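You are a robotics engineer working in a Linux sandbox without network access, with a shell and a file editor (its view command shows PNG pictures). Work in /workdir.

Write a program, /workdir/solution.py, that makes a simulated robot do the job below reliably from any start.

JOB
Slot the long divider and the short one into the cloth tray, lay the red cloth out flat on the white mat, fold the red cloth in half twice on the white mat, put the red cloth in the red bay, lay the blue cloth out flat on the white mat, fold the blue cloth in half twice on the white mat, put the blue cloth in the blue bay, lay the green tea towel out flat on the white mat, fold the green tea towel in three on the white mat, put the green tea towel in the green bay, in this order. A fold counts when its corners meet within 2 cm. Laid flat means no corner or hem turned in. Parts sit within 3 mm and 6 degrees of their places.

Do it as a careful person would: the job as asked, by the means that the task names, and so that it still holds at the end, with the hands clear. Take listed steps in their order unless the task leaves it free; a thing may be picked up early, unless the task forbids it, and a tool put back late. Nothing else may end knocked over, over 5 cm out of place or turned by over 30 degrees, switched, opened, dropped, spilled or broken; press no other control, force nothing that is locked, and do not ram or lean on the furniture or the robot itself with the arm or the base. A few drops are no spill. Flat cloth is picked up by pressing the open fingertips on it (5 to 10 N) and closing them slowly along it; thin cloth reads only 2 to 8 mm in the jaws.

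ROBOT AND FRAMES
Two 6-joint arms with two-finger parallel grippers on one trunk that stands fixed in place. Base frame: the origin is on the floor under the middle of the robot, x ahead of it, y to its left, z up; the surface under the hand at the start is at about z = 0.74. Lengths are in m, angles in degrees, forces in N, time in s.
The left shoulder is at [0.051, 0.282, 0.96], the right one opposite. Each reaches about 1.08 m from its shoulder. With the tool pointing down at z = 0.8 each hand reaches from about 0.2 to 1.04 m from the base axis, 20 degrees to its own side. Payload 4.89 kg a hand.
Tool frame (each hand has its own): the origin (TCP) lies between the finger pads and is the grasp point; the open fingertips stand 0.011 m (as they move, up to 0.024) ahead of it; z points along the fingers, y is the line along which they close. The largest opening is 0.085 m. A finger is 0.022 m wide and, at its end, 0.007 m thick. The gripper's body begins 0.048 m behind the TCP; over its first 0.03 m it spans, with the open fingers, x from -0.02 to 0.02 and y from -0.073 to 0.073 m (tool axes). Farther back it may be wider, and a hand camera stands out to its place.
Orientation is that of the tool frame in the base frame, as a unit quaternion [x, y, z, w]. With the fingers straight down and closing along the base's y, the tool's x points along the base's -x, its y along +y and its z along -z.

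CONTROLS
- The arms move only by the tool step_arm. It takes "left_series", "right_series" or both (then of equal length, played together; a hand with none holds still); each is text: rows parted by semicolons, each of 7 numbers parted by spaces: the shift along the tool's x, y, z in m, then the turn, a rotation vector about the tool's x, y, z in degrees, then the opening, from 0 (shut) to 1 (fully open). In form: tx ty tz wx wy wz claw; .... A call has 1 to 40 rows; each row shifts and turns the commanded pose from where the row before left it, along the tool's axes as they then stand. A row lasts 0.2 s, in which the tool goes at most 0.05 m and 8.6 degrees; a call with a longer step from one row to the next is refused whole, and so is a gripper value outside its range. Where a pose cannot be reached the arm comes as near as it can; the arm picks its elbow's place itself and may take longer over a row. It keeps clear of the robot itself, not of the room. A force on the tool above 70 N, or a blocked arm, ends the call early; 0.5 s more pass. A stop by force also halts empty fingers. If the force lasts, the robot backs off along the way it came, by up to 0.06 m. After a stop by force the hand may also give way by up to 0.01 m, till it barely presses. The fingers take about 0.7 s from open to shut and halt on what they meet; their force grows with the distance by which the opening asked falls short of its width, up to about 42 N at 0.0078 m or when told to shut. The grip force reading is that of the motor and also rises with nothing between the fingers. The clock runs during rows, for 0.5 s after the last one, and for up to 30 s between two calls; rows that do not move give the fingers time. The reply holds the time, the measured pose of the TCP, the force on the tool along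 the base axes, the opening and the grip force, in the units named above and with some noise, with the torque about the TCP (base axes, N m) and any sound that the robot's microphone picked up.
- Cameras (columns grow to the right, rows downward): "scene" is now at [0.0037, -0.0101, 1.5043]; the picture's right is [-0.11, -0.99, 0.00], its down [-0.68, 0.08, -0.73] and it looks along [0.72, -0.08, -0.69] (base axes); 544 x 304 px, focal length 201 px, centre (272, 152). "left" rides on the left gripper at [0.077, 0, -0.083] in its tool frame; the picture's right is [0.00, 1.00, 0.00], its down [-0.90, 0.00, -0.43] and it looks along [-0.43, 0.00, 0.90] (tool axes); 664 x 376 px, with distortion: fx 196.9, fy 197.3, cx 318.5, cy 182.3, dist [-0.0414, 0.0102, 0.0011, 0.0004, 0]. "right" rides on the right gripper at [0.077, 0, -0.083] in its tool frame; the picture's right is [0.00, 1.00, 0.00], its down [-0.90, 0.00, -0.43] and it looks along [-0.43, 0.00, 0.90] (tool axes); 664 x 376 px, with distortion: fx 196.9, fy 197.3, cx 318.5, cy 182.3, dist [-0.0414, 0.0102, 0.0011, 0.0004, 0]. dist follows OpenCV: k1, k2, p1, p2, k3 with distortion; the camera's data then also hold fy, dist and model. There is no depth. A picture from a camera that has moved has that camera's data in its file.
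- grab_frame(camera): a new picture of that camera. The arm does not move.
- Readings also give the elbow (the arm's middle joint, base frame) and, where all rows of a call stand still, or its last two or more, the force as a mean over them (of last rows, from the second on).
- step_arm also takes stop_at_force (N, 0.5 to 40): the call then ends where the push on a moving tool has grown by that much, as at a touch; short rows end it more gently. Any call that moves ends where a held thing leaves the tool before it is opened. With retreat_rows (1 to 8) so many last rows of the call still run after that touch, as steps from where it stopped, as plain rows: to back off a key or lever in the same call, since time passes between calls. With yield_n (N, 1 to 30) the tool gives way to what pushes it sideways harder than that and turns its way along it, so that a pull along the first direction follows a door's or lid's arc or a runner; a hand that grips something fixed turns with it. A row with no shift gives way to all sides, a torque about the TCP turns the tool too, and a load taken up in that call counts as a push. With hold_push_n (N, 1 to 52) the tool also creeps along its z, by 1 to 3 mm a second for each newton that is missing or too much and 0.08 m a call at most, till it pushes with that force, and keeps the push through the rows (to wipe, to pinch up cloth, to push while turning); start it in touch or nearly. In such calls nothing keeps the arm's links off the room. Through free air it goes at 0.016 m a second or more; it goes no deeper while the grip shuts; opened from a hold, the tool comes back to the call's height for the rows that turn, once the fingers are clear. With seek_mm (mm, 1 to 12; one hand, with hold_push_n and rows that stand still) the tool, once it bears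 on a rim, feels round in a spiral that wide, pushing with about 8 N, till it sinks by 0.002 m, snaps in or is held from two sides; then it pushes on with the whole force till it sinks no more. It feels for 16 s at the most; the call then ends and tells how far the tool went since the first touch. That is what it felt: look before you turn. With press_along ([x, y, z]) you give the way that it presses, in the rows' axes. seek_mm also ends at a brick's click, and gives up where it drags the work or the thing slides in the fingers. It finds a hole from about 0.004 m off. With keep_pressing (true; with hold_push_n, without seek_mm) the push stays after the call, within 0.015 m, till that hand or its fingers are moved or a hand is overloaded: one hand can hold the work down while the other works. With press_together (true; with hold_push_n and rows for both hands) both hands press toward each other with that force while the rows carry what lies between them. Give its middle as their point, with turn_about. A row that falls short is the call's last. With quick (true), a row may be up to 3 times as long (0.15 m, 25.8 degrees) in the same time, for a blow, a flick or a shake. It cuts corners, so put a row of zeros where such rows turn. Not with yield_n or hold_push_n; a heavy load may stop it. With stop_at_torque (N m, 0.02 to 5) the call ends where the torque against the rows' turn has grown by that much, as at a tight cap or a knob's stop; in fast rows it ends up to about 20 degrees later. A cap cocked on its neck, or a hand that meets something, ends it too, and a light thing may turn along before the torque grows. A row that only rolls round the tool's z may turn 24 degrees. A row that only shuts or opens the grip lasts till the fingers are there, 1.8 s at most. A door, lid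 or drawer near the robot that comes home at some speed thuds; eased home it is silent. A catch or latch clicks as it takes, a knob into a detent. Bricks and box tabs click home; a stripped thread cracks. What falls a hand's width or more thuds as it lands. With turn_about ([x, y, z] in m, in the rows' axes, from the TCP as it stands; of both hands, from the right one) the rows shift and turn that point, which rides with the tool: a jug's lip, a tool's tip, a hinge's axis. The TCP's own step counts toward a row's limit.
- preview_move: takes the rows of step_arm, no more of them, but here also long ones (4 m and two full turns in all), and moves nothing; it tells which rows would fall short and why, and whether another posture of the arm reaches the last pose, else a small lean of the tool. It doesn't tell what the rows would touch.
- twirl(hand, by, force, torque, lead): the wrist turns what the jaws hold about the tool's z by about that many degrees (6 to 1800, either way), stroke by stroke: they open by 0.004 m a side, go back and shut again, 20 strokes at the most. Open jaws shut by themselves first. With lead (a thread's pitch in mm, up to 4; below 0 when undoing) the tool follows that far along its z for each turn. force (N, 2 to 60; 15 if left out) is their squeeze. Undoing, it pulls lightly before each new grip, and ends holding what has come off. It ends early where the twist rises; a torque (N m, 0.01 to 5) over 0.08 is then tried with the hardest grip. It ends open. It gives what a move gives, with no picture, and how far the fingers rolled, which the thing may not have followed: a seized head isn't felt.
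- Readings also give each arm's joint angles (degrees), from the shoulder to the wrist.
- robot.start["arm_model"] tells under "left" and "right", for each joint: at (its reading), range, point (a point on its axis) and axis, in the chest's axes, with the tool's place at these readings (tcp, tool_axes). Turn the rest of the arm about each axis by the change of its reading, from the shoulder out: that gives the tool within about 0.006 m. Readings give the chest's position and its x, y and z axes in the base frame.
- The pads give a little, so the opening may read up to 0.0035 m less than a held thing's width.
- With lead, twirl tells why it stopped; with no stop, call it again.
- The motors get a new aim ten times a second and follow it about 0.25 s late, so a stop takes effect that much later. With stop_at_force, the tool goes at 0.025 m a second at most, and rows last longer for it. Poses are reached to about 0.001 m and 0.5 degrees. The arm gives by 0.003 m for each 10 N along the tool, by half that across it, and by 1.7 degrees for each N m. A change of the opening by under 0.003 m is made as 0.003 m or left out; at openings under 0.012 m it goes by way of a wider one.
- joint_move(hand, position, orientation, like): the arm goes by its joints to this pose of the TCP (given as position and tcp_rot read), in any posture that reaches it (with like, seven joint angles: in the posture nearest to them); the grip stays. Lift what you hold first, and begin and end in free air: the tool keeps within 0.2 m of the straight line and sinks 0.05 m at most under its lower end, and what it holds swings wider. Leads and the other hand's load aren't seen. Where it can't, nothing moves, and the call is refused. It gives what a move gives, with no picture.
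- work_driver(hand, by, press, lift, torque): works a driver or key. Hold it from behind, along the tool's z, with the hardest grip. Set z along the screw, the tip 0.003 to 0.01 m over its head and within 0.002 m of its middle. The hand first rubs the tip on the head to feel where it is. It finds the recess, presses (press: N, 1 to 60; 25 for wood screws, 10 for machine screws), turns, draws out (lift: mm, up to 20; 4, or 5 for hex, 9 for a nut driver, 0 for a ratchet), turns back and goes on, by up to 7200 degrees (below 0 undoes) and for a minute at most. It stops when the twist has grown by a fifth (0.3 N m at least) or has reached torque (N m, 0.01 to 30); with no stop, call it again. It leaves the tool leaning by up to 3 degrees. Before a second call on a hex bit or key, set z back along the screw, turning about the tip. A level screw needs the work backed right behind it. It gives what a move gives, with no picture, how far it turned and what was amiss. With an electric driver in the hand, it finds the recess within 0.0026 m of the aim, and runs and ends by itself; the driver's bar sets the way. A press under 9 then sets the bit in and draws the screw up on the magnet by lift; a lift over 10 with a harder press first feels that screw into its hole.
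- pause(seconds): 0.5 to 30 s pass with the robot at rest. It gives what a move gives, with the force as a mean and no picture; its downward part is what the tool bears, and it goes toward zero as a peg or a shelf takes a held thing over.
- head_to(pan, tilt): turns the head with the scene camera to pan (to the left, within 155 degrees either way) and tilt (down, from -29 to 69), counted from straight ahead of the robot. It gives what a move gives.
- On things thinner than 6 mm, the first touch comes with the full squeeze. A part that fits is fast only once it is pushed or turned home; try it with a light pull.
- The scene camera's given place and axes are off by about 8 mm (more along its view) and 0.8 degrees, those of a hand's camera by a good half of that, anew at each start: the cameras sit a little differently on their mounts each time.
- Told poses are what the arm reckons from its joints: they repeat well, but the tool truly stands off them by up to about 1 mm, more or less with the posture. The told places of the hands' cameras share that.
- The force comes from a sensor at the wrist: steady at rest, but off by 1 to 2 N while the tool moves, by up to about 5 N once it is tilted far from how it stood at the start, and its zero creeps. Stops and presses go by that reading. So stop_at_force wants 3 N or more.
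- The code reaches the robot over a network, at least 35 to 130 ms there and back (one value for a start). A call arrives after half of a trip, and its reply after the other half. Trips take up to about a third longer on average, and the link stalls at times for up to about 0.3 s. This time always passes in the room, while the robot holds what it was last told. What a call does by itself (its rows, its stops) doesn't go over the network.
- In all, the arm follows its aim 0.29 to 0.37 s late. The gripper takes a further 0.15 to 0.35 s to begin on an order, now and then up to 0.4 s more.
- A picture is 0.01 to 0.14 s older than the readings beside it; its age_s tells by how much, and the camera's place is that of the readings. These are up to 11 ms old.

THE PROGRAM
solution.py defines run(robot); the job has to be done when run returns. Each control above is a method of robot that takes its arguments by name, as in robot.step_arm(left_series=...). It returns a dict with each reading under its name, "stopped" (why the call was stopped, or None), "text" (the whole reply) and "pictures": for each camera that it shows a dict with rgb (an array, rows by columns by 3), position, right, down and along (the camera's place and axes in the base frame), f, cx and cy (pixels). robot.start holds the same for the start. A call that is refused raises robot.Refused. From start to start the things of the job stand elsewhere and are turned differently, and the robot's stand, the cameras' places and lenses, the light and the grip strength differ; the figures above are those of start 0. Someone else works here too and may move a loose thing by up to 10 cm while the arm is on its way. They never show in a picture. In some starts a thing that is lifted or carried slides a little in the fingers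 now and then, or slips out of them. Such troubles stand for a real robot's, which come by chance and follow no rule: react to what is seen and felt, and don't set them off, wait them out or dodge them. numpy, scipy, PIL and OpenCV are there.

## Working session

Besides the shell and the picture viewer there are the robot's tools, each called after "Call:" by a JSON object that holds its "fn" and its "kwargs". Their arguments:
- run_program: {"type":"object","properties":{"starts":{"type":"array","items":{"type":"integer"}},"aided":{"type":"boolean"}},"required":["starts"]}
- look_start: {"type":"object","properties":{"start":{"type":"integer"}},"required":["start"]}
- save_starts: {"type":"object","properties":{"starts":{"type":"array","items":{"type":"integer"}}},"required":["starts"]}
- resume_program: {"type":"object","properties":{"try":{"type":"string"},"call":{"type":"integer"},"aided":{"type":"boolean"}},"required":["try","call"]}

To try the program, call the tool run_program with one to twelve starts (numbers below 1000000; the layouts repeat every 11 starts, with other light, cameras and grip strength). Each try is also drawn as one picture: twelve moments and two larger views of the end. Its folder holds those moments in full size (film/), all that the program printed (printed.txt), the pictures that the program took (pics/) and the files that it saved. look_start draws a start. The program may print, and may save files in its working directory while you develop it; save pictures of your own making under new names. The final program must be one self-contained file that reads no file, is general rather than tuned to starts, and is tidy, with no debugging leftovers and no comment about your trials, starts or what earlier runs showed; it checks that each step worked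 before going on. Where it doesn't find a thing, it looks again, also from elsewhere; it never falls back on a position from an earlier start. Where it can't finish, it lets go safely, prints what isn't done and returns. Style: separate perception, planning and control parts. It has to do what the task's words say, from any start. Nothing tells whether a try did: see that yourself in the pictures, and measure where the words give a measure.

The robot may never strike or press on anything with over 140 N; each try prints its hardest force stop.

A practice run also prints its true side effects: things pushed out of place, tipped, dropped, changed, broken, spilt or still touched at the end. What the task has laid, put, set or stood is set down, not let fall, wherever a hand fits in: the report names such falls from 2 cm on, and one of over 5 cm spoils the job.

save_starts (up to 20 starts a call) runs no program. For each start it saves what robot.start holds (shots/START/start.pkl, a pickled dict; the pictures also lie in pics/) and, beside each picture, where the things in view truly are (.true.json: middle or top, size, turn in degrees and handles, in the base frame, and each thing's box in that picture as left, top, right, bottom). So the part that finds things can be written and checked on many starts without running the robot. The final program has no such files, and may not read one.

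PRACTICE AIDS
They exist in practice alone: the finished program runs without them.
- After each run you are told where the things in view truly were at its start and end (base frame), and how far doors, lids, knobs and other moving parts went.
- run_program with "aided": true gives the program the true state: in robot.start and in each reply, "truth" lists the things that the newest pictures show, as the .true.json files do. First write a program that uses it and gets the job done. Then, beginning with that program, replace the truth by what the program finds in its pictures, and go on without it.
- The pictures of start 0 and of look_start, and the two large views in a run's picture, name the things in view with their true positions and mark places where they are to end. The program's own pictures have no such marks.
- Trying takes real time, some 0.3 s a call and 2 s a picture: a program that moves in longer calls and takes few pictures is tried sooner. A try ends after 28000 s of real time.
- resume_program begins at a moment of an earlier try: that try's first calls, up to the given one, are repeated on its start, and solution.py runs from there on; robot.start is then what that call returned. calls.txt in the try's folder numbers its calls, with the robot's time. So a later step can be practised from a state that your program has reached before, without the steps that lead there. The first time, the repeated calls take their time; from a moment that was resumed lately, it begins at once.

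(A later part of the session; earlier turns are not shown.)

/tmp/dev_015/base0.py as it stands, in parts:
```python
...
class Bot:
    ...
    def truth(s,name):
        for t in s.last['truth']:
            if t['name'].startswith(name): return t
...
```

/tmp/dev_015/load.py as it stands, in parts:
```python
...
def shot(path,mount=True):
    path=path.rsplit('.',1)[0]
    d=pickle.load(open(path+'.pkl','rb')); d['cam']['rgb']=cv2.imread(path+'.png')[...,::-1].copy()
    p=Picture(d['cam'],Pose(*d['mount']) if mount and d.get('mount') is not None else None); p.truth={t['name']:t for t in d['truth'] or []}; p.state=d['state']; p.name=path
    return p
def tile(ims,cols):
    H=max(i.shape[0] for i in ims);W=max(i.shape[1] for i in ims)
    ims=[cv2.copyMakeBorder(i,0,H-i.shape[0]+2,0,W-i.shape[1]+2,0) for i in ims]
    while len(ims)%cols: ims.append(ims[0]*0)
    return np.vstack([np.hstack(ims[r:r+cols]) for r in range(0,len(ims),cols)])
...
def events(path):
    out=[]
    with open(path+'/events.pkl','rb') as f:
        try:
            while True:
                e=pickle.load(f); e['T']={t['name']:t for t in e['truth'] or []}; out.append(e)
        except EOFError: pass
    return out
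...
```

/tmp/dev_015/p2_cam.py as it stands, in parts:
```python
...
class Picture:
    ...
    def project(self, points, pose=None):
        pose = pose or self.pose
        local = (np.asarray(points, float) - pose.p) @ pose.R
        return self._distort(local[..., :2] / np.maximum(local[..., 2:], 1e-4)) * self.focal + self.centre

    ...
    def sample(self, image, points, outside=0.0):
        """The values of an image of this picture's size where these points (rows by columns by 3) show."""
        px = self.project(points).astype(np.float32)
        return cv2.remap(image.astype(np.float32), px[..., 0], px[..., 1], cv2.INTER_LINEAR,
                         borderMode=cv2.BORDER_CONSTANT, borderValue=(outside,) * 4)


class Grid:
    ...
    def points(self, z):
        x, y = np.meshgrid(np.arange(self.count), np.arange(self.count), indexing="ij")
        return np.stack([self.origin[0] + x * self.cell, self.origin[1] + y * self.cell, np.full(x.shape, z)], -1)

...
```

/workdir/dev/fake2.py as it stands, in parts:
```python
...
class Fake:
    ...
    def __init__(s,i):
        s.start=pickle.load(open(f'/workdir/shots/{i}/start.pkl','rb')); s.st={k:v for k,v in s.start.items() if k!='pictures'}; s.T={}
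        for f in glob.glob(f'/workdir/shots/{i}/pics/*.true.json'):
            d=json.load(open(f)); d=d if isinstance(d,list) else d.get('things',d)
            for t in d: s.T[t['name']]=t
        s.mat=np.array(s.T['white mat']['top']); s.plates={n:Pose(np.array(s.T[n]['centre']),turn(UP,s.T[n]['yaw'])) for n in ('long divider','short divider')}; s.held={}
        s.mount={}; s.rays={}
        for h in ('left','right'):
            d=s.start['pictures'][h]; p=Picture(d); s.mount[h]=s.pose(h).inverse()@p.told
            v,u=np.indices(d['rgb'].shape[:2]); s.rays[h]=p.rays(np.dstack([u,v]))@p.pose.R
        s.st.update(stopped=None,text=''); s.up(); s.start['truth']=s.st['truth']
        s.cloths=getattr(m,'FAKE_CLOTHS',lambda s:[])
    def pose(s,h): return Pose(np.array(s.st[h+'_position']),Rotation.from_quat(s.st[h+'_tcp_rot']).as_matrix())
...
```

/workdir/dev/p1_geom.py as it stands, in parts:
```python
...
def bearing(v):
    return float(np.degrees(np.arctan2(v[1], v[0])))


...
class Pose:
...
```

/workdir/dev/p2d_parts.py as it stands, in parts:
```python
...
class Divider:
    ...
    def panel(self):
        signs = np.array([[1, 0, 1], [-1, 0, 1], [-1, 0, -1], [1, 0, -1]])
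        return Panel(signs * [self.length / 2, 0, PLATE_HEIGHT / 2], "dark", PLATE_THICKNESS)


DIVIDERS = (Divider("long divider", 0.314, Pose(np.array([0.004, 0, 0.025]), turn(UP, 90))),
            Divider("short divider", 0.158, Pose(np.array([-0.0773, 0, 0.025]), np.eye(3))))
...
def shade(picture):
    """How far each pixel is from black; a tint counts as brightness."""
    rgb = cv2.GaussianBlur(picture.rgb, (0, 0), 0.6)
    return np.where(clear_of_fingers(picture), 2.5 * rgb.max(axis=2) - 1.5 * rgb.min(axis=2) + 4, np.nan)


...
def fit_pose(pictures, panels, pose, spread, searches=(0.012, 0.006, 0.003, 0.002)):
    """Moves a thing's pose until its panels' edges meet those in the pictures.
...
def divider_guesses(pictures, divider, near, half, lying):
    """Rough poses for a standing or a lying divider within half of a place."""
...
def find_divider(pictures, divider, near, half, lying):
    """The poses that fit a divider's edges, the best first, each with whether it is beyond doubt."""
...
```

```bash
cd /workdir; cat > /tmp/v1.py <<'E'
exec(open('/workdir/dev/load.py').read())
D=DIVIDERS[0]
p=shot('runs/016_start6/g0041_right.png')
e=[e for e in events('runs/016_start6') if e['ev']=='located'][0]; pose=Pose(*e['pose'])
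line = pose @ D.panel.points(np.linspace(-0.9, 0.9, 40), [0.9])
im=p.rgb[...,::-1].astype(np.uint8).copy()
uv=p.project(line.reshape(-1,3)) if hasattr(p,'project') else None
print(type(uv), [m for m in dir(p) if not m.startswith('_')])
levels = np.array([p.sample(shade(p), line + k * pose.R[:, 1], np.nan)[0] for k in (-0.003, 0, 0.003)]);print(levels.round())
ims=[im]
for n in ('0052','0054','0056'):
    try: ims.append(cv2.imread(f'runs/016_start9/g{n}_left.png'))
    except Exception as x: print(x)
cv2.imwrite('/tmp/a.png',tile(ims,2))
E
python3 /tmp/v1.py; sed -n 1,86p dev/p2_cam.py; ls runs/016_start9/*.png | head -30 | xargs -n1 basename | tr '\n' ' '
```

```text
<class 'numpy.ndarray'> ['centre', 'dist', 'focal', 'name', 'on_plane', 'pose', 'project', 'rays', 'rgb', 'sample', 'state', 'told', 'truth']
[[105. 109. 112. 116. 118. 121. 131. 139. 146. 152. 166. 181. 196. 205. 211. 217. 220. 221. 221. 223. 225. 226. 224. 221. 220. 220. 221. 223. 225. 227. 228. 229. 229. 226. 223. 221. 219. 217. 216.
  216.]
 [ 90.  92.  90.  94.  98. 102. 108. 110. 115. 123. 129. 140. 151. 157. 161. 164. 166. 165. 165. 168. 170. 173. 177. 177. 179. 181. 183. 183. 184. 184. 185. 186. 185. 183. 181. 180. 182. 183. 184.
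  186.]
 [ 94.  98.  98.  99.  97.  99.  97.  98. 101. 103. 105. 104. 106. 109. 114. 117. 116. 115. 116. 116. 117. 119. 121. 124. 126. 128. 130. 131. 133. 136. 140. 143. 145. 149. 152. 156. 159. 163. 167.
  171.]]

# ======================================================================================
# Perception
# ======================================================================================

def white_balanced(rgb):
    """The picture scaled so that the whitest of its bright surfaces reads 200 in each channel."""
    coarse = cv2.blur(rgb, (7, 7))[::3, ::3].reshape(-1, 3).astype(float)
    bright = coarse[coarse.min(axis=1) >= 0.78 * np.percentile(coarse.min(axis=1), 97)]
    coolness = bright[:, 2] / (bright[:, 0] + 1)
    plain = coolness <= 1.2 * np.percentile(coolness, 25)
    white = np.median(bright[plain & (coolness >= np.percentile(coolness[plain], 80))], axis=0)
    return (rgb * (200 / np.maximum(white, 20))).astype(np.float32)


class Picture:
    """A picture with its camera model; mount corrects the told place of the camera in its own axes."""

    def __init__(self, data, mount=None):
        self.rgb = white_balanced(np.asarray(data["rgb"]))
        axes = np.array([data["right"], data["down"], data["along"]], float).T
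        self.told = Pose(np.array(data["position"], float), Rotation.from_matrix(axes).as_matrix())
        self.pose = self.told if mount is None else self.told @ mount
        self.focal = np.array([data["f"], data.get("fy", data["f"])], float)
        self.centre = np.array([data["cx"], data["cy"]], float)
        self.dist = np.array(data.get("dist", [0.0] * 5), float)

    def _distort(self, q):
        k1, k2, p1, p2, k3 = self.dist
        x, y = q[..., 0], q[..., 1]
        r2 = np.minimum(x * x + y * y, 5.0)
        gain = 1 + r2 * (k1 + r2 * (k2 + r2 * k3))
        return np.stack([x * gain + 2 * p1 * x * y + p2 * (r2 + 2 * x * x),
                         y * gain + p1 * (r2 + 2 * y * y) + 2 * p2 * x * y], -1)

    def project(self, points, pose=None):
        pose = pose or self.pose
        local = (np.asarray(points, float) - pose.p) @ pose.R
        return self._distort(local[..., :2] / np.maximum(local[..., 2:], 1e-4)) * self.focal + self.centre

    def rays(self, pixels):
        seen = (np.asarray(pixels, float) - self.centre) / self.focal
        q = seen.copy()
        for _ in range(12):
            q += seen - self._distort(q)
        return unit(np.concatenate([q, np.ones_like(q[..., :1])], -1)) @ self.pose.R.T

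    def on_plane(self, pixels, z):
        rays = self.rays(pixels)
        return self.pose.p + rays * ((z - self.pose.p[2]) / np.minimum(rays[..., 2:], -1e-3))

    def sample(self, image, points, outside=0.0):
        """The values of an image of this picture's size where these points (rows by columns by 3) show."""
        px = self.project(points).astype(np.float32)
        return cv2.remap(image.astype(np.float32), px[..., 0], px[..., 1], cv2.INTER_LINEAR,
                         borderMode=cv2.BORDER_CONSTANT, borderValue=(outside,) * 4)


class Grid:
    """A square raster on a level plane; rows run along x and columns along y."""

    def __init__(self, centre, half, cell):
        self.cell = cell
        self.count = int(round(2 * half / cell))
        self.origin = np.asarray(centre[:2], float) - half

    def points(self, z):
        x, y = np.meshgrid(np.arange(self.count), np.arange(self.count), indexing="ij")
        return np.stack([self.origin[0] + x * self.cell, self.origin[1] + y * self.cell, np.full(x.shape, z)], -1)

    def to_world(self, pixels):
        return self.origin + np.asarray(pixels, float)[..., ::-1] * self.cell

    def to_pixels(self, xy):
        return ((np.asarray(xy, float)[..., :2] - self.origin) / self.cell)[..., ::-1]


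def colour_score(rgb, colour):
    """How strongly each pixel of a white-balanced picture shows red, green or blue; above 1 it counts as that colour."""
    r, g, b = np.moveaxis(cv2.GaussianBlur(rgb, (0, 0), 0.7), -1, 0)
    if colour == "red":
        return (r - np.maximum(g, b) - 1.5 * np.maximum(g - b - 0.06 * r, 0)) / (8 + 0.24 * np.minimum(r, 95))
    if colour == "green":
        return (g - np.maximum(r, 0.5 * (r + b)) - 2 * np.maximum(b - g, 0)) / (4 + 0.14 * np.minimum(g, 70))
    return (b - 0.5 * (r + g) - 2 * np.maximum(g - b, 0)) / (6 + 0.15 * np.minimum(b, 90))

film.png g0001_left.png g0002_right.png g0005_right.png g0007_right.png g0009_right.png g0011_right.png g0013_right.png g0016_left.png g0018_left.png g0020_left.png g0022_left.png g0024_left.png g0027_right.png g0029_right.png g0031_right.png g0034_left.png g0036_left.png g0038_left.png g0040_left.png g0043_left.png g0045_left.png g0047_left.png g0050_left.png g0052_left.png g0054_left.png g0056_left.png g0060_left.png g0062_left.png g0064_left.png 
```

View /tmp/a.png

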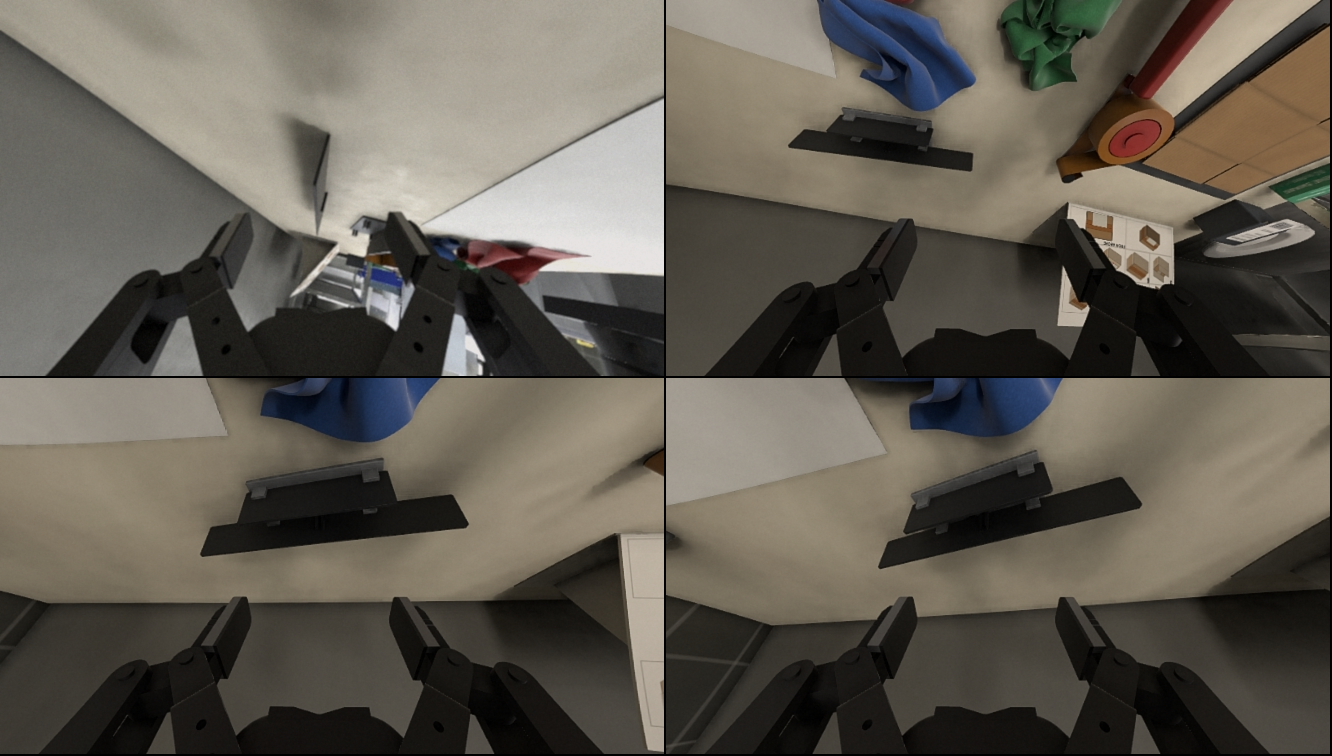

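```bash
cd /workdir; cat > /tmp/v2.py <<'E'
exec(open('/workdir/dev/load.py').read())
D=DIVIDERS[0]
R='runs/016_start9/g00%02d_left.png'
ps=[shot(R%n) for n in (34,36)]
mid=np.array([0.741+0.27,-0.38+0.25,0.74])
for g in divider_guesses(ps,D,mid,0.25,False): print('guess',g.p,bearing(g.R[:,0]))
for pose,sure in find_divider(ps,D,mid,0.25,False): print(pose.p,bearing(pose.R[:,0]),sure)
print(ps[0].truth.get('long divider'))
for pair in ((38,40),(43,45),(50,52),(54,56)):
  ps2=[shot(R%n) for n in pair]
  print(pair)
  for g in divider_guesses(ps2,D,np.array([0.978,-0.108,0.77]),0.12,False):
    pose,agree=fit_pose(ps2,[D.panel],g,[0.01,0.01,0.003,0,0,3]); print('  guess',g.p,bearing(g.R[:,0]),'->',pose.p,round(bearing(pose.R[:,0]),1),agree)
ims=[cv2.imread(R%n) for n in (34,36,38,40)]+[cv2.cvtColor(np.nan_to_num(shade(shot(R%n))).clip(0,255).astype(np.uint8),cv2.COLOR_GRAY2BGR) for n in (34,40)]
cv2.imwrite('/tmp/a.png',tile(ims,2))
E
python3 /tmp/v2.py
```

```text
guess [ 0.982 -0.108  0.768] 98.999999999901
guess [ 0.979 -0.087  0.768] 95.99999999990399
guess [ 0.985 -0.123  0.768] 98.999999999901
[ 0.979 -0.105  0.77 ] 98.81158623832496 True
[ 0.979 -0.105  0.77 ] 98.81200828737958 True
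[ 0.979 -0.105  0.77 ] 98.81204832292018 True
{'name': 'long divider', 'centre': [0.978, -0.108, 0.771], 'size': [0.314, 0.013, 0.05], 'yaw': -81.0, 'tilt': 0, 'foot_top_z': [0.746, 0.796]}
(38, 40)
  guess [ 0.98  -0.109  0.768] 98.999999999901 -> [ 0.979 -0.105  0.772] 98.8 [0.958 0.083 0.48  1.   ]
  guess [ 0.983 -0.091  0.768] 92.99999999990699 -> [ 0.979 -0.105  0.772] 98.8 [0.947 0.083 0.48  1.   ]
  guess [ 0.977 -0.076  0.768] 92.99999999990699 -> [ 0.979 -0.105  0.772] 98.9 [0.926 0.    0.471 1.   ]
(43, 45)
  guess [ 0.977 -0.106  0.768] 98.999999999901 -> [ 0.979 -0.105  0.77 ] 98.9 [0.939 0.5   0.353 1.   ]
  guess [ 0.992 -0.103  0.768] 104.999999999895 -> [ 0.979 -0.105  0.77 ] 98.9 [0.929 0.5   0.353 1.   ]
  guess [ 0.98  -0.121  0.768] 98.999999999901 -> [ 0.979 -0.105  0.77 ] 98.9 [0.939 0.5   0.353 1.   ]
(50, 52)
  guess [ 0.98  -0.109  0.768] 98.999999999901 -> [ 0.978 -0.106  0.772] 98.8 [0.985 1.    0.83  0.929]
  guess [ 0.977 -0.091  0.768] 95.99999999990399 -> [ 0.978 -0.106  0.772] 98.8 [0.985 1.    0.83  0.929]
  guess [ 0.992 -0.121  0.768] 98.999999999901 -> [ 0.978 -0.106  0.772] 98.8 [0.985 1.    0.841 0.929]
(54, 56)
  guess [ 0.98  -0.109  0.768] 98.999999999901 -> [ 0.978 -0.106  0.773] 98.9 [0.902 0.    0.569 1.   ]
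  guess [ 0.98  -0.091  0.768] 92.99999999990699 -> [ 0.977 -0.106  0.773] 98.9 [0.902 0.143 0.549 1.   ]
  guess [ 0.992 -0.121  0.768] 98.999999999901 -> [ 0.977 -0.106  0.773] 98.9 [0.892 0.    0.559 1.   ]
```

View /tmp/a.png

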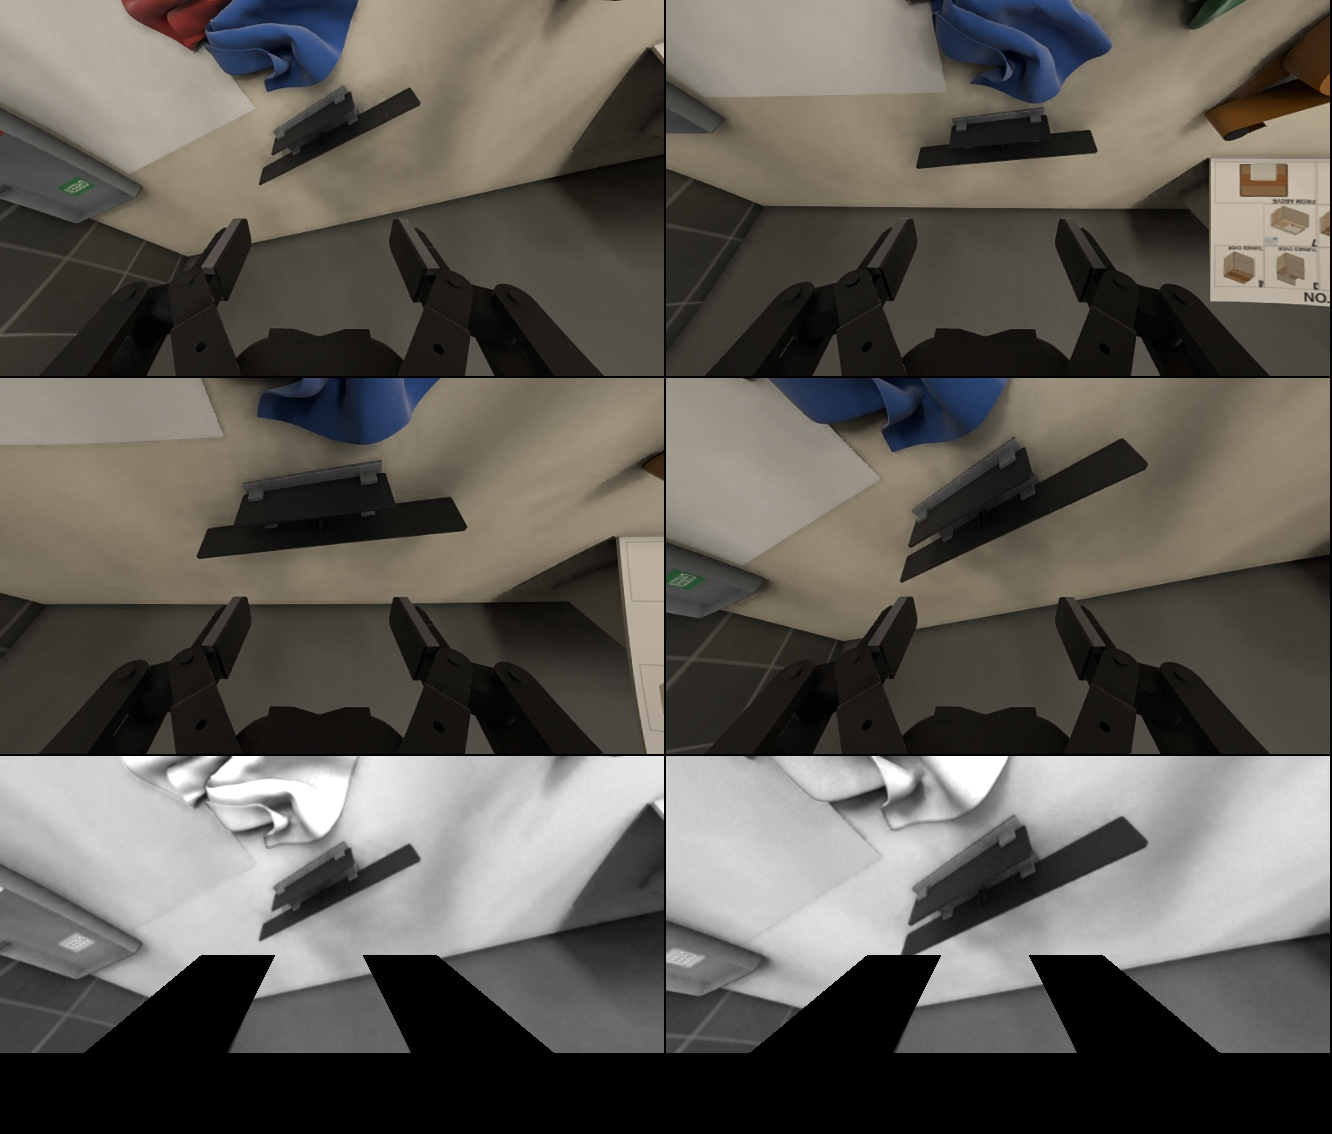

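```bash
cd /workdir/runs; for s in 4 18 29 21; do echo == $s; grep -v "^\[" 016_start$s/log.txt | grep -v "step \|half shut\|survey\|workdir" | sed 's/| stand.*//; s/long divider/L/; s/short divider/S/' | cut -c1-190 | head -14; done
```

```text
== 4
  variant 0.028 {'L': [1, 0.6988100800917066], 'S': [0, 0.9196633011699948]}
    * located L [0.965 0.293 0.766] err [ 2.8 -1.1  0.7] yaw -0.4 pitch 0.0 up 1.00 true [0.964, 0.29, 0.765] -94.0 0 
    * shut L [0.966 0.293 0.766] err [2.6 0.5 0.7] yaw -0.4 pitch 0.0 up 1.00 true [0.966, 0.29, 0.765] -94.0 3 
    * measured L [ 0.743 -0.031  0.863] err [-0.2 -0.7 -0.9] yaw 0.1 pitch -0.2 up 1.00 true [0.742, -0.031, 0.864] -90.0 0 [0.902 1.    0.98  0.714]
    * shut L [ 0.743 -0.031  0.863] err [-0.2 -0.7 -0.9] yaw 0.1 pitch -0.2 up 1.00 true [0.742, -0.031, 0.864] -90.0 0 
    * measured L [ 0.743 -0.029  0.865] err [ 1.5 -0.7  1.1] yaw 0.1 pitch -0.0 up 1.00 true [0.742, -0.031, 0.864] -90.0 0 [0.625 0.714 0.96  1.   ]
  FORCED DROP
    * setback L [ 0.771 -0.4    0.744] err [ 13.5 -82.9 -19. ] yaw 28.9 pitch 0.0 up 1.00 true [0.758, -0.317, 0.763] 151.0 95 the right hand does not hold the long divider
    * setback L [ 0.771 -0.4    0.744] err [ 13.5 -82.9 -19. ] yaw 28.9 pitch 0.0 up 1.00 true [0.758, -0.317, 0.763] 151.0 95 the tray was not found
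    * setback L [ 0.771 -0.4    0.744] err [ 13.5 -82.9 -19. ] yaw 28.9 pitch 0.0 up 1.00 true [0.758, -0.317, 0.763] 151.0 95 the tray was not found
    * setback L [ 0.771 -0.4    0.744] err [ 13.5 -82.9 -19. ] yaw 28.9 pitch 0.0 up 1.00 true [0.758, -0.317, 0.763] 151.0 95 the tray was not found
    * setback L [ 0.771 -0.4    0.744] err [ 13.5 -82.9 -19. ] yaw 28.9 pitch 0.0 up 1.00 true [0.758, -0.317, 0.763] 151.0 95 the tray was not found
    * setback L [ 0.771 -0.4    0.744] err [ 13.5 -82.9 -19. ] yaw 28.9 pitch 0.0 up 1.00 true [0.758, -0.317, 0.763] 151.0 95 the tray was not found
    * setback L [ 0.771 -0.4    0.744] err [ 13.5 -82.9 -19. ] yaw 28.9 pitch 0.0 up 1.00 true [0.758, -0.317, 0.763] 151.0 95 the tray was not found
== 18
  variant 0.028 {'L': [1, 0.9582944510638933], 'S': [1, 0.8442507434755246]}
    * located L [1.072 0.195 0.765] err [-0.4  0.9 -0.2] yaw 0.3 pitch 0.0 up 1.00 true [1.073, 0.195, 0.765] 78.0 0 
    * shut L [1.076 0.194 0.766] err [ 1.  -0.6  2. ] yaw 1.3 pitch 0.0 up 0.81 true [1.076, 0.193, 0.764] 77.0 37 
    * setback L [ 0.769 -0.449  0.744] err [-316.5 -646.7  -74. ] yaw -86.9 pitch 0.0 up 1.00 true [1.085, 0.198, 0.818] 87.0 39 carrying the long divider was cut short: stopped in row 4 (le
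    * measured L [ 0.739 -0.099  0.855] err [-35.2  -0.4  41.5] yaw 0.2 pitch -12.6 up 0.98 true [0.739, -0.074, 0.807] 90.0 15 [0.098 0.    0.059 0.143]
    * measured L [ 0.739 -0.098  0.854] err [-34.4  -0.4  40.4] yaw 0.2 pitch -13.2 up 0.97 true [0.739, -0.074, 0.807] 90.0 15 [0.108 0.    0.059 0.143]
    * measured L [ 0.739 -0.104  0.855] err [-40.4  -0.4  39.1] yaw 0.2 pitch -13.9 up 0.97 true [0.739, -0.074, 0.807] 90.0 15 [0.088 0.    0.059 0.143]
    * measured L [ 0.739 -0.075  0.803] err [-1.9 -0.4 -3.2] yaw 0.3 pitch 14.9 up 0.97 true [0.739, -0.074, 0.807] 90.0 15 [0.947 1.    0.918 0.091]
    * measured L [ 0.738 -0.076  0.866] err [ 0.8  0.1 -2.4] yaw -0.4 pitch -0.0 up 1.00 true [0.738, -0.077, 0.868] 90.0 0 [0.824 1.    1.    0.714]
    * shut L [ 0.738 -0.076  0.866] err [ 0.8  0.1 -2.4] yaw -0.4 pitch -0.0 up 1.00 true [0.738, -0.077, 0.868] 90.0 0 
    * measured L [ 0.738 -0.078  0.866] err [ 0.  -0.1 -1.5] yaw 0.0 pitch 0.1 up 1.00 true [0.738, -0.078, 0.868] 90.0 0 [0.86  0.714 0.94  1.   ]
  FORCED DROP
    * setback L [ 0.769 -0.449  0.744] err [  0.1 -25.  -41. ] yaw 75.1 pitch 0.0 up 1.00 true [0.769, -0.424, 0.785] -75.0 6 the right hand does not hold the long divider
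    * setback L [ 0.769 -0.449  0.744] err [ -0.1 -24.9 -41. ] yaw 75.1 pitch 0.0 up 1.00 true [0.769, -0.424, 0.785] -75.0 6 the long divider was not found
== 29
  variant 0.028 {'L': [1, 0.8638204009503831], 'S': [1, 0.8505782070996006]}
    * located L [1.073 0.196 0.764] err [ 0.9  0.2 -0.8] yaw 0.4 pitch 0.0 up 1.00 true [1.073, 0.195, 0.765] 78.0 0 
    * shut L [1.076 0.195 0.765] err [2.2 3.4 4.1] yaw 0.4 pitch 0.0 up 0.81 true [1.081, 0.192, 0.764] 78.0 39 
    * measured L [ 0.739 -0.08   0.854] err [ 1.1  0.4 -1.6] yaw 0.0 pitch -0.5 up 1.00 true [0.739, -0.081, 0.856] 90.0 1 [0.922 0.714 0.98  1.   ]
    * shut L [ 0.739 -0.08   0.854] err [ 1.1  0.4 -1.6] yaw 0.0 pitch -0.5 up 1.00 true [0.739, -0.081, 0.856] 90.0 0 
    * measured L [ 0.739 -0.081  0.856] err [ 0.2  0.1 -0.1] yaw -0.0 pitch -0.4 up 1.00 true [0.739, -0.081, 0.856] 90.0 0 [0.702 0.714 0.958 0.333]
  FORCED DROP
    * setback L [ 0.77  -0.449  0.744] err [ 27.8 -35.3 -18. ] yaw 57.9 pitch 0.0 up 1.00 true [0.742, -0.414, 0.762] -58.0 93 the right hand does not hold the long divider
    * setback L [ 0.77  -0.449  0.744] err [ 27.7 -35.2 -18. ] yaw 58.0 pitch 0.0 up 1.00 true [0.742, -0.414, 0.762] -58.0 93 the long divider was not found
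    * setback L [ 0.77  -0.449  0.744] err [ 27.7 -35.3 -18. ] yaw 58.0 pitch 0.0 up 1.00 true [0.742, -0.414, 0.762] -58.0 93 the long divider was not found
    * setback L [ 0.77  -0.449  0.744] err [ 27.7 -35.2 -18. ] yaw 58.0 pitch 0.0 up 1.00 true [0.742, -0.414, 0.762] -58.0 93 the long divider was not found
    * setback L [ 0.77  -0.449  0.744] err [ 27.6 -35.2 -18. ] yaw 58.0 pitch 0.0 up 1.00 true [0.742, -0.414, 0.762] -58.0 93 the long divider was not found
    * setback L [ 0.77  -0.449  0.744] err [ 27.7 -35.2 -18. ] yaw 58.0 pitch 0.0 up 1.00 true [0.742, -0.414, 0.762] -58.0 93 the long divider was not found
    * setback L [ 0.77  -0.449  0.744] err [ 27.6 -35.4 -18. ] yaw 58.0 pitch 0.0 up 1.00 true [0.742, -0.414, 0.762] -58.0 93 the long divider was not found
== 21
  variant 0.028 {'L': [1, 0.5368588099993387], 'S': [0, 0.30296427286714295]}
    * located L [1.097 0.28  0.765] err [-0.4  0.9  0. ] yaw -0.1 pitch 0.0 up 1.00 true [1.098, 0.28, 0.765] -104.0 0 
    * shut L [1.1   0.279 0.766] err [-2.1 -0.3  1. ] yaw -1.1 pitch 0.0 up 0.84 true [1.101, 0.281, 0.765] -103.0 33 
    * measured L [ 0.739 -0.082  0.855] err [-0.6 -0.5 -0.6] yaw 0.1 pitch -1.4 up 1.00 true [0.74, -0.082, 0.856] 105.0 1 [0.902 1.    1.    1.   ]
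    * shut L [ 0.739 -0.082  0.855] err [-1.6 -0.2 -0.6] yaw 0.1 pitch -1.4 up 1.00 true [0.74, -0.083, 0.856] 105.0 2 
    * measured L [ 0.74  -0.083  0.856] err [ 0.1 -0.3 -0.4] yaw 0.2 pitch -1.5 up 1.00 true [0.74, -0.083, 0.856] 105.0 2 [0.882 0.714 1.    1.   ]
  FORCED DROP
    * setback L [ 0.769 -0.45   0.744] err [  16.1 -199.6  -23. ] yaw 0.1 pitch 0.0 up 1.00 true [0.753, -0.25, 0.767] -180.0 0 the right hand does not hold the long divider
    * setback L [ 0.769 -0.45   0.744] err [  16.1 -199.6  -23. ] yaw 0.0 pitch 0.0 up 1.00 true [0.753, -0.25, 0.767] -180.0 0 the long divider was not found
    * setback L [ 0.769 -0.45   0.744] err [  16.1 -199.8  -23. ] yaw 0.0 pitch 0.0 up 1.00 true [0.753, -0.25, 0.767] -180.0 0 the long divider was not found
    * setback L [ 0.769 -0.45   0.744] err [  16.2 -199.7  -23. ] yaw 0.0 pitch 0.0 up 1.00 true [0.753, -0.25, 0.767] -180.0 0 the long divider was not found
    * setback L [ 0.769 -0.45   0.744] err [  16.2 -199.7  -23. ] yaw 0.0 pitch 0.0 up 1.00 true [0.753, -0.25, 0.767] -180.0 0 the long divider was not found
    * setback L [ 0.769 -0.45   0.744] err [  16.4 -199.7  -23. ] yaw 0.0 pitch 0.0 up 1.00 true [0.753, -0.25, 0.767] -180.0 0 the long divider was not found
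    * setback L [ 0.769 -0.45   0.744] err [  16.2 -199.7  -23. ] yaw 0.0 pitch 0.0 up 1.00 true [0.753, -0.25, 0.767] -180.0 0 the long divider was not found
```

```bash
cd /workdir/runs; for s in 7; do echo == $s; grep -v "^\[" 016_start$s/log.txt | grep -v "step \|half shut\|survey\|workdir" | sed 's/| stand.*//; s/long divider/L/; s/short divider/S/' | cut -c1-200 | head -34; done; for s in 1 3 8 10; do grep -h variant 016_start$s/log.txt | cut -c1-20; grep -c "^\[" 016_start$s/log.txt;  grep -h setback 016_start$s/log.txt | sed 's/.*true//' | cut -c1-150; done
```

```text
== 7
  variant 0.028 {'L': [1, 0.5447205629976781], 'S': [0, 0.6766155151748909]}
    * located L [1.074 0.195 0.764] err [ 0.5 -0.8 -0.6] yaw 0.3 pitch 0.0 up 1.00 true [1.073, 0.195, 0.765] 78.0 0 
    * shut L [1.077 0.195 0.766] err [2.1 1.6 3.1] yaw 0.3 pitch 0.0 up 0.81 true [1.08, 0.192, 0.764] 78.0 36 
    * measured L [ 0.739 -0.077  0.828] err [0.  0.4 0.2] yaw -0.1 pitch 13.7 up 0.97 true [0.739, -0.077, 0.828] 90.0 14 [0.922 1.    1.    0.571]
    * measured L [ 0.739 -0.076  0.839] err [-0.2  0.8 -0.4] yaw -0.0 pitch 11.1 up 0.98 true [0.74, -0.076, 0.839] 90.0 11 [0.922 1.    1.    0.571]
    * measured L [ 0.74  -0.076  0.84 ] err [-0.2 -0.3 -0.5] yaw 0.0 pitch 10.8 up 0.98 true [0.74, -0.076, 0.841] 90.0 11 [0.902 1.    0.98  0.286]
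    * shut L [ 0.74  -0.076  0.84 ] err [-2.5 -0.3 19.3] yaw 0.0 pitch 10.8 up 0.98 true [0.74, -0.07, 0.822] 90.0 19 
    * measured L [ 0.741 -0.071  0.822] err [0.2 0.5 0.1] yaw -0.3 pitch 19.2 up 0.94 true [0.741, -0.071, 0.822] 90.0 19 [0.843 1.    0.94  0.857]
  FORCED DROP
    * setback L [ 0.77  -0.45   0.744] err [  13.8 -314.6  -23. ] yaw 89.9 pitch 0.0 up 1.00 true [0.757, -0.135, 0.767] 90.0 0 the right hand does not hold the long divider
    * located L [ 0.757 -0.133  0.767] err [ 2.   0.5 -0.3] yaw -0.4 pitch 0.0 up 1.00 true [0.757, -0.135, 0.767] 90.0 0 
    * shut L [ 0.757 -0.133  0.767] err [ 2.   0.5 -0.3] yaw -0.4 pitch 0.0 up 1.00 true [0.757, -0.135, 0.767] 90.0 0 
    * measured L [ 0.733 -0.143  0.865] err [1.4 0.3 0.3] yaw 0.5 pitch 0.1 up 1.00 true [0.733, -0.144, 0.865] 89.0 0 [0.922 1.    0.98  0.429]
    * over L [ 0.777 -0.48   0.805] err [1.9 0.5 0.1] yaw -0.2 pitch -0.3 up 1.00 true [0.778, -0.482, 0.805] 90.0 0 
    * down L [ 0.778 -0.48   0.769] err [ 1.   0.2 -0.3] yaw 0.0 pitch -0.1 up 1.00 true [0.778, -0.481, 0.769] 90.0 0
   result L {'name': 'long divider', 'centre': [0.778, -0.481, 0.769], 'size': [0.314, 0.013, 0.05], 'yaw': 90.0, 'tilt': 0, 'foot_top_z': [0.744, 0.794]}
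    * located S [0.93  0.203 0.771] err [ 1.3  0.2 -0.1] yaw 0.6 pitch 0.0 up 1.00 true [0.93, 0.202, 0.771] -92.0 0 
    * shut S [0.93  0.203 0.771] err [ 1.3  0.2 -0.1] yaw -0.4 pitch 0.0 up 1.00 true [0.93, 0.202, 0.771] -91.0 0 
    * setback S [ 0.774 -0.48   0.744] err [-154.5 -682.7  -27. ] yaw -89.2 pitch 0.0 up 1.00 true [0.93, 0.202, 0.771] -91.0 0 the left hand does not hold the short divider
    * located S [0.929 0.203 0.771] err [1.2 0.6 0.2] yaw -0.3 pitch 0.0 up 1.00 true [0.93, 0.202, 0.771] -91.0 0 
    * shut S [0.929 0.203 0.771] err [1.2 1.6 0.2] yaw -0.3 pitch 0.0 up 1.00 true [0.931, 0.202, 0.771] -91.0 1 
  FORCED DROP
    * setback S [ 0.774 -0.48   0.744] err [ -19.9 -494.4  -23. ] yaw 89.9 pitch 0.0 up 1.00 true [0.795, 0.014, 0.767] -90.0 0 the left hand does not hold the short divider
    * located S [0.795 0.015 0.768] err [0.8 0.4 0.6] yaw -0.3 pitch 0.0 up 1.00 true [0.795, 0.014, 0.767] -90.0 0 
    * shut S [0.795 0.015 0.768] err [0.8 0.4 0.6] yaw -0.3 pitch 0.0 up 1.00 true [0.795, 0.014, 0.767] -90.0 0 
    * measured S [0.773 0.001 0.863] err [0.9 0.4 0.3] yaw 0.5 pitch 0.1 up 1.00 true [0.773, 0.0, 0.863] -91.0 0 [0.72 1.   1.   1.  ]
    * setback S [ 0.774 -0.48   0.744] err [   1.8 -481.3 -119. ] yaw -89.1 pitch 0.0 up 1.00 true [0.773, 0.001, 0.863] -91.0 0 there is no way to bring the short divider to its slots
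    * measured S [0.773 0.001 0.863] err [-0.1  0.4  0.3] yaw 0.7 pitch 0.3 up 1.00 true [0.773, 0.001, 0.863] -91.0 0 [0.76 1.   1.   1.  ]
    * setback S [ 0.774 -0.48   0.744] err [   1.8 -481.3 -120. ] yaw -89.1 pitch 0.0 up 1.00 true [0.773, 0.001, 0.864] -91.0 0 there is no way to bring the short divider to its slots
    * measured S [0.773 0.001 0.864] err [ 0.3  0.4 -0. ] yaw 0.8 pitch 0.4 up 1.00 true [0.773, 0.001, 0.864] -91.0 0 [0.8 1.  1.  1. ]
    * setback S [ 0.774 -0.48   0.744] err [   1.8 -481.3 -119. ] yaw -89.1 pitch 0.0 up 1.00 true [0.773, 0.001, 0.863] -91.0 0 there is no way to bring the short divider to its slots
    * measured S [0.773 0.001 0.864] err [0.8 0.4 0.7] yaw 0.8 pitch 0.4 up 1.00 true [0.773, 0.0, 0.863] -91.0 0 [0.68 1.   1.   1.  ]
    * setback S [ 0.774 -0.48   0.744] err [   1.8 -481.3 -120. ] yaw -89.1 pitch 0.0 up 1.00 true [0.773, 0.001, 0.864] -91.0 0 there is no way to bring the short divider to its slots
    * measured S [0.772 0.001 0.864] err [0.2 0.6 0.8] yaw 1.0 pitch 0.5 up 1.00 true [0.773, 0.001, 0.863] -91.0 0 [0.8 1.  1.  1. ]
  variant 0.028 {'lo
405
 [0.742, -0.253, 0.767] -147.0 0 the right hand does not hold the long divider
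 [0.742, -0.253, 0.767] -147.0 0 the long divider was not found
 [0.776, -0.503, 0.769] -90.0 0 the long divider sticks in its slots
 [0.785, -0.046, 0.743] -87.0 90 the left hand does not hold the short divider
 [0.768, -0.175, 0.744] -178.0 90 the left hand does not hold the short divider
 [0.741, -0.147, 0.767] 92.0 179 the right hand does not hold the short divider
 [0.723, -0.189, 0.767] 59.0 179 the right hand does not hold the short divider
  variant 0.017 {'lo
206
 [0.754, -0.202, 0.748] -159.0 90 the right hand does not hold the long divider
 [0.899, 0.113, 0.743] -74.0 92 the left hand does not hold the short divider
  variant 0.017 {'lo
216
 [0.996, 0.154, 0.747] -106.0 90 the left hand does not hold the long divider
 [0.848, 0.196, 0.755] -103.0 65 the left hand does not hold the short divider
  variant 0.028 {'lo
265
 [0.787, -0.03, 0.748] 140.0 90 the left hand does not hold the long divider
 [0.787, -0.03, 0.748] 140.0 90 the long divider was not found
 [0.838, 0.129, 0.753] -101.0 77 the left hand does not hold the short divider
```

```bash
cd /workdir/runs; grep -m1 -B9 "setback" 016_start18/log.txt | cut -c1-330 | grep -v "^    . half"; echo; grep -m1 -B8 "measured" 016_start7/log.txt | cut -c1-200; cat ../dev/p3_plan.py
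```

```text
[43] grab_frame left 1s t=80.4  
[44] step_arm  1s t=82.8 l:[1.073 0.335 0.807] o=0.0307 F=[-0.8, 0.0, 0.1]  
[45] step_arm  2s t=85.0 l:[1.093 0.324 0.779] o=0.0307 F=[-0.7, 0.1, 0.3]  
[46] step_arm  2s t=87.8 l:[1.092 0.325 0.78 ] o=0.0129 F=[-0.3, -0.2, 0.3]  
[47] step_arm  5s t=93.5 l:[1.092 0.325 0.781] o=0.0033 F=[-0.4, -0.2, 1.1]  
    * shut long divider [1.076 0.194 0.766] err [ 1.  -0.6  2. ] yaw 1.3 pitch 0.0 up 0.81 true [1.076, 0.193, 0.764] 77.0 37 | stand ([0.952, 0.202, 0.751], -92.0, 0) tray ([0.77, -0.45, 0.757], -90.0) [ 0.769 -0.449  0.744] 0.06
[48] step_arm  2s t=95.5 l:[1.092 0.325 0.802] o=0.0033 F=[-0.7, 0.4, -0.1]  
[49] step_arm  1s t=96.7 l:[1.067 0.33  0.879] o=0.003 F=[-0.7, 0.4, -0.9] stopped in row 4 (left hand): the held thing left the tool; the commanded pose is now the measured one 
    * setback long divider [ 0.769 -0.449  0.744] err [-316.5 -646.7  -74. ] yaw -86.9 pitch 0.0 up 1.00 true [1.085, 0.198, 0.818] 87.0 39 carrying the long divider was cut short: stopped in row 4 (left hand): the held thing left the tool; the commanded pose is now the measured one

[47] step_arm  5s t=90.0 l:[1.094 0.325 0.78 ] o=0.0032 F=[0.1, -0.1, 2.3]  
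    * shut long divider [1.077 0.195 0.766] err [2.1 1.6 3.1] yaw 0.3 pitch 0.0 up 0.81 true [1.08, 0.192, 0.764] 78.0 36 | stand ([0.952, 0.202, 0.751], -92.0, 0) tray ([0.77, -0.45, 0.757], -90.0) [
[48] step_arm  2s t=91.9 l:[1.093 0.326 0.802] o=0.0032 F=[0.1, 0.3, 1.3]  
[49] step_arm  1s t=93.5 l:[1.069 0.33  0.879] o=0.0032 F=[0.2, 0.2, 1.2]  
[50] step_arm  1s t=94.4 r:[ 0.48 -0.36  1.02] o=0.0851 F=[0.0, -0.3, -0.6]  
[51] step_arm  4s t=99.7 l:[0.739 0.052 0.883] o=0.0029 F=[-0.5, 0.1, 0.0]  
[52] step_arm  2s t=102.3 r:[ 0.705 -0.086  0.971] o=0.0851 F=[-0.1, -1.2, -0.3]  GAP 0.037 (16, 17)
[53] grab_frame right 1s t=102.3  GAP 0.037 (16, 17)
    * measured long divider [ 0.739 -0.077  0.828] err [0.  0.4 0.2] yaw -0.1 pitch 13.7 up 0.97 true [0.739, -0.077, 0.828] 90.0 14 [0.922 1.    1.    0.571]

# ======================================================================================
# Planning
# ======================================================================================

def tilted(yaw, tilt):
    """The tool turned by yaw about the vertical, then with its fingers swung by the level vector tilt (degrees)."""
    return Rotation.from_rotvec([tilt[1], -tilt[0], 0], degrees=True).as_matrix() @ tool_down(yaw)


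def yaw_and_tilt(R):
    tilt = unit(R[:2, 2]) * np.degrees(np.arccos(np.clip(-R[2, 2], -1, 1)))
    return bearing(-(Rotation.from_rotvec([-tilt[1], tilt[0], 0], degrees=True).as_matrix() @ R)[:, 0]), tilt


class Reach:
    """Finds poses and ways that the arms can take without meeting each other or the side wall."""

    def __init__(self, arms):
        self.arms = arms
        self.wall_y = -np.inf

    def outward(self, side, p):
        """The bearing of the arm's plane when its hand is over this place."""
        arm = self.arms[side]
        out = (np.asarray(p) - arm.base[:len(p)])[:2]
        return bearing(out) - np.degrees(np.arcsin(np.clip(arm.offset / length(out), -1, 1)))

    def wall_gap(self, posture):
        return float((posture.balls[5:, 1] - posture.radii[5:]).min() - self.wall_y)

    def fits(self, side, pose, slack=0.006):
        posture = self.arms[side].posture(pose)
        return (posture.slack >= slack and posture.wrist_bend >= 22 and abs(posture.wrist_roll) <= 169
                and self.wall_gap(posture) >= 0.004)

    def lean(self, side, pose, slack=0.012):
        """The pose leant by the least that lets the arm take it, or None."""
        yaw, tilt = yaw_and_tilt(pose.R)
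        far = 72 * unit((pose.p - self.arms[side].base)[:2])
        for _ in range(50):
            pose = Pose(pose.p, tilted(yaw, tilt))
            if self.fits(side, pose, slack):
                return pose
            posture = self.arms[side].posture(pose)
            tilt = tilt + 2.0 * (unit(far - tilt) if posture.slack < slack or posture.wrist_bend < 22 else np.array([0, -1]))
            if length(tilt) > 80:
                break
        return None

    def apart(self, poses):
        return gap_between(*(self.arms[s].posture(poses[s]) for s in SIDES))

    def blend(self, side, a, b, share):
        """A pose between two others that keeps the wrist inside its range of roll."""
        (yaw_a, tilt_a), (yaw_b, tilt_b) = yaw_and_tilt(a.R), yaw_and_tilt(b.R)
        out_a, out_b = self.outward(side, a.p), self.outward(side, b.p)
        yaw_a, yaw_b = out_a + wrap(yaw_a - out_a), out_b + wrap(yaw_b - out_b)
        return Pose(a.p + share * (b.p - a.p), tilted(yaw_a + share * (yaw_b - yaw_a), tilt_a + share * (tilt_b - tilt_a)))

    def way(self, start, goal, clearance=0.0):
        """Way points for the hands in goal from the poses in start, leant where they must be; None if there is no way."""
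        count = 1
        for side in goal:
            samples = [self.blend(side, start[side], goal[side], k / 4) for k in range(5)]
            swing = sum(a.angle_to(b) for a, b in zip(samples, samples[1:]))
            count = max(count, int(np.ceil(max(swing / 24, length(goal[side].p - start[side].p) / 0.09))))
        clearance = min(clearance, self.apart(start) - 0.004, self.apart({**start, **goal}) - 0.004)
        points = []
        for k in range(1, count):
            poses = {s: self.lean(s, self.blend(s, start[s], goal[s], k / count), 0.006) for s in goal}
            if None in poses.values() or self.apart({**start, **poses}) < clearance:
                return None
            points.append(poses)
        return points + [dict(goal)]

    def turns(self, start, goal, clearance):
        """A way for both hands together, else for one after the other."""
        points = self.way(start, goal, clearance)
        for first, second in itertools.permutations(goal, 2):
            if points is None:
                half = {**start, first: goal[first]}
                if self.apart(half) >= clearance:
                    parts = self.way(start, {first: goal[first]}, clearance), self.way(half, {second: goal[second]}, clearance)
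                    points = None if None in parts else parts[0] + parts[1]
        return points

    def drawn_back(self, poses, distance):
        """The poses lifted and drawn towards their own shoulders."""
        back = {}
        for side, pose in poses.items():
            home = self.arms[side].base[:2] * [1, 1.3] + [0.25, 0]
            xy = pose.p[:2] + min(distance, length(home - pose.p[:2]) - 0.15) * unit(home - pose.p[:2])
            back[side] = self.lean(side, Pose(at_height(xy, max(pose.p[2], 0.92)), pose.R)) or pose
        return back

    def route(self, start, goal, clearance=0.015):
        """A way from start to goal: straight if that is free, else by way of places nearer the shoulders."""
        points = self.turns(start, goal, clearance)
        for distance in (0.12, 0.25):
            if points is None:
                stops = [start, self.drawn_back(start, distance), self.drawn_back({**start, **goal}, distance), {**start, **goal}]
                parts = [self.turns(a, b, clearance) for a, b in zip(stops, stops[1:])]
                points = None if None in parts else sum(parts, [])
        return points

    def clear_above(self, side, pose, z):
        """Whether all of the arm but its fingertips stays above this height."""
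        posture = self.arms[side].posture(pose)
        return (posture.balls[5:-1, 2] - posture.radii[5:-1]).min() > z

    def viewpoint(self, side, target, bearings, other, distance=0.24, steepness=55):
        """A pose whose camera looks down on the target along the first of these bearings that can be had, or None."""
        for extra, flatter, yaw in itertools.product((0.0, 0.06, 0.14), (0, 10, 20), bearings):
            R = tool_down(yaw, max(0.0, 90 - steepness + flatter - 16))
            sight = tool_down(yaw, 90 - steepness + flatter)[:, 2]
            pose = Pose(target - (distance + extra) * sight - R @ CAMERA_PLACE, R)
            if (self.fits(side, pose, 0.012) and self.clear_above(side, pose, TABLE_Z + 0.1)
                    and pose.p[2] > TABLE_Z + 0.09 and self.apart({side: pose, other_side(side): other}) > 0.035):
                return pose
        return None
```

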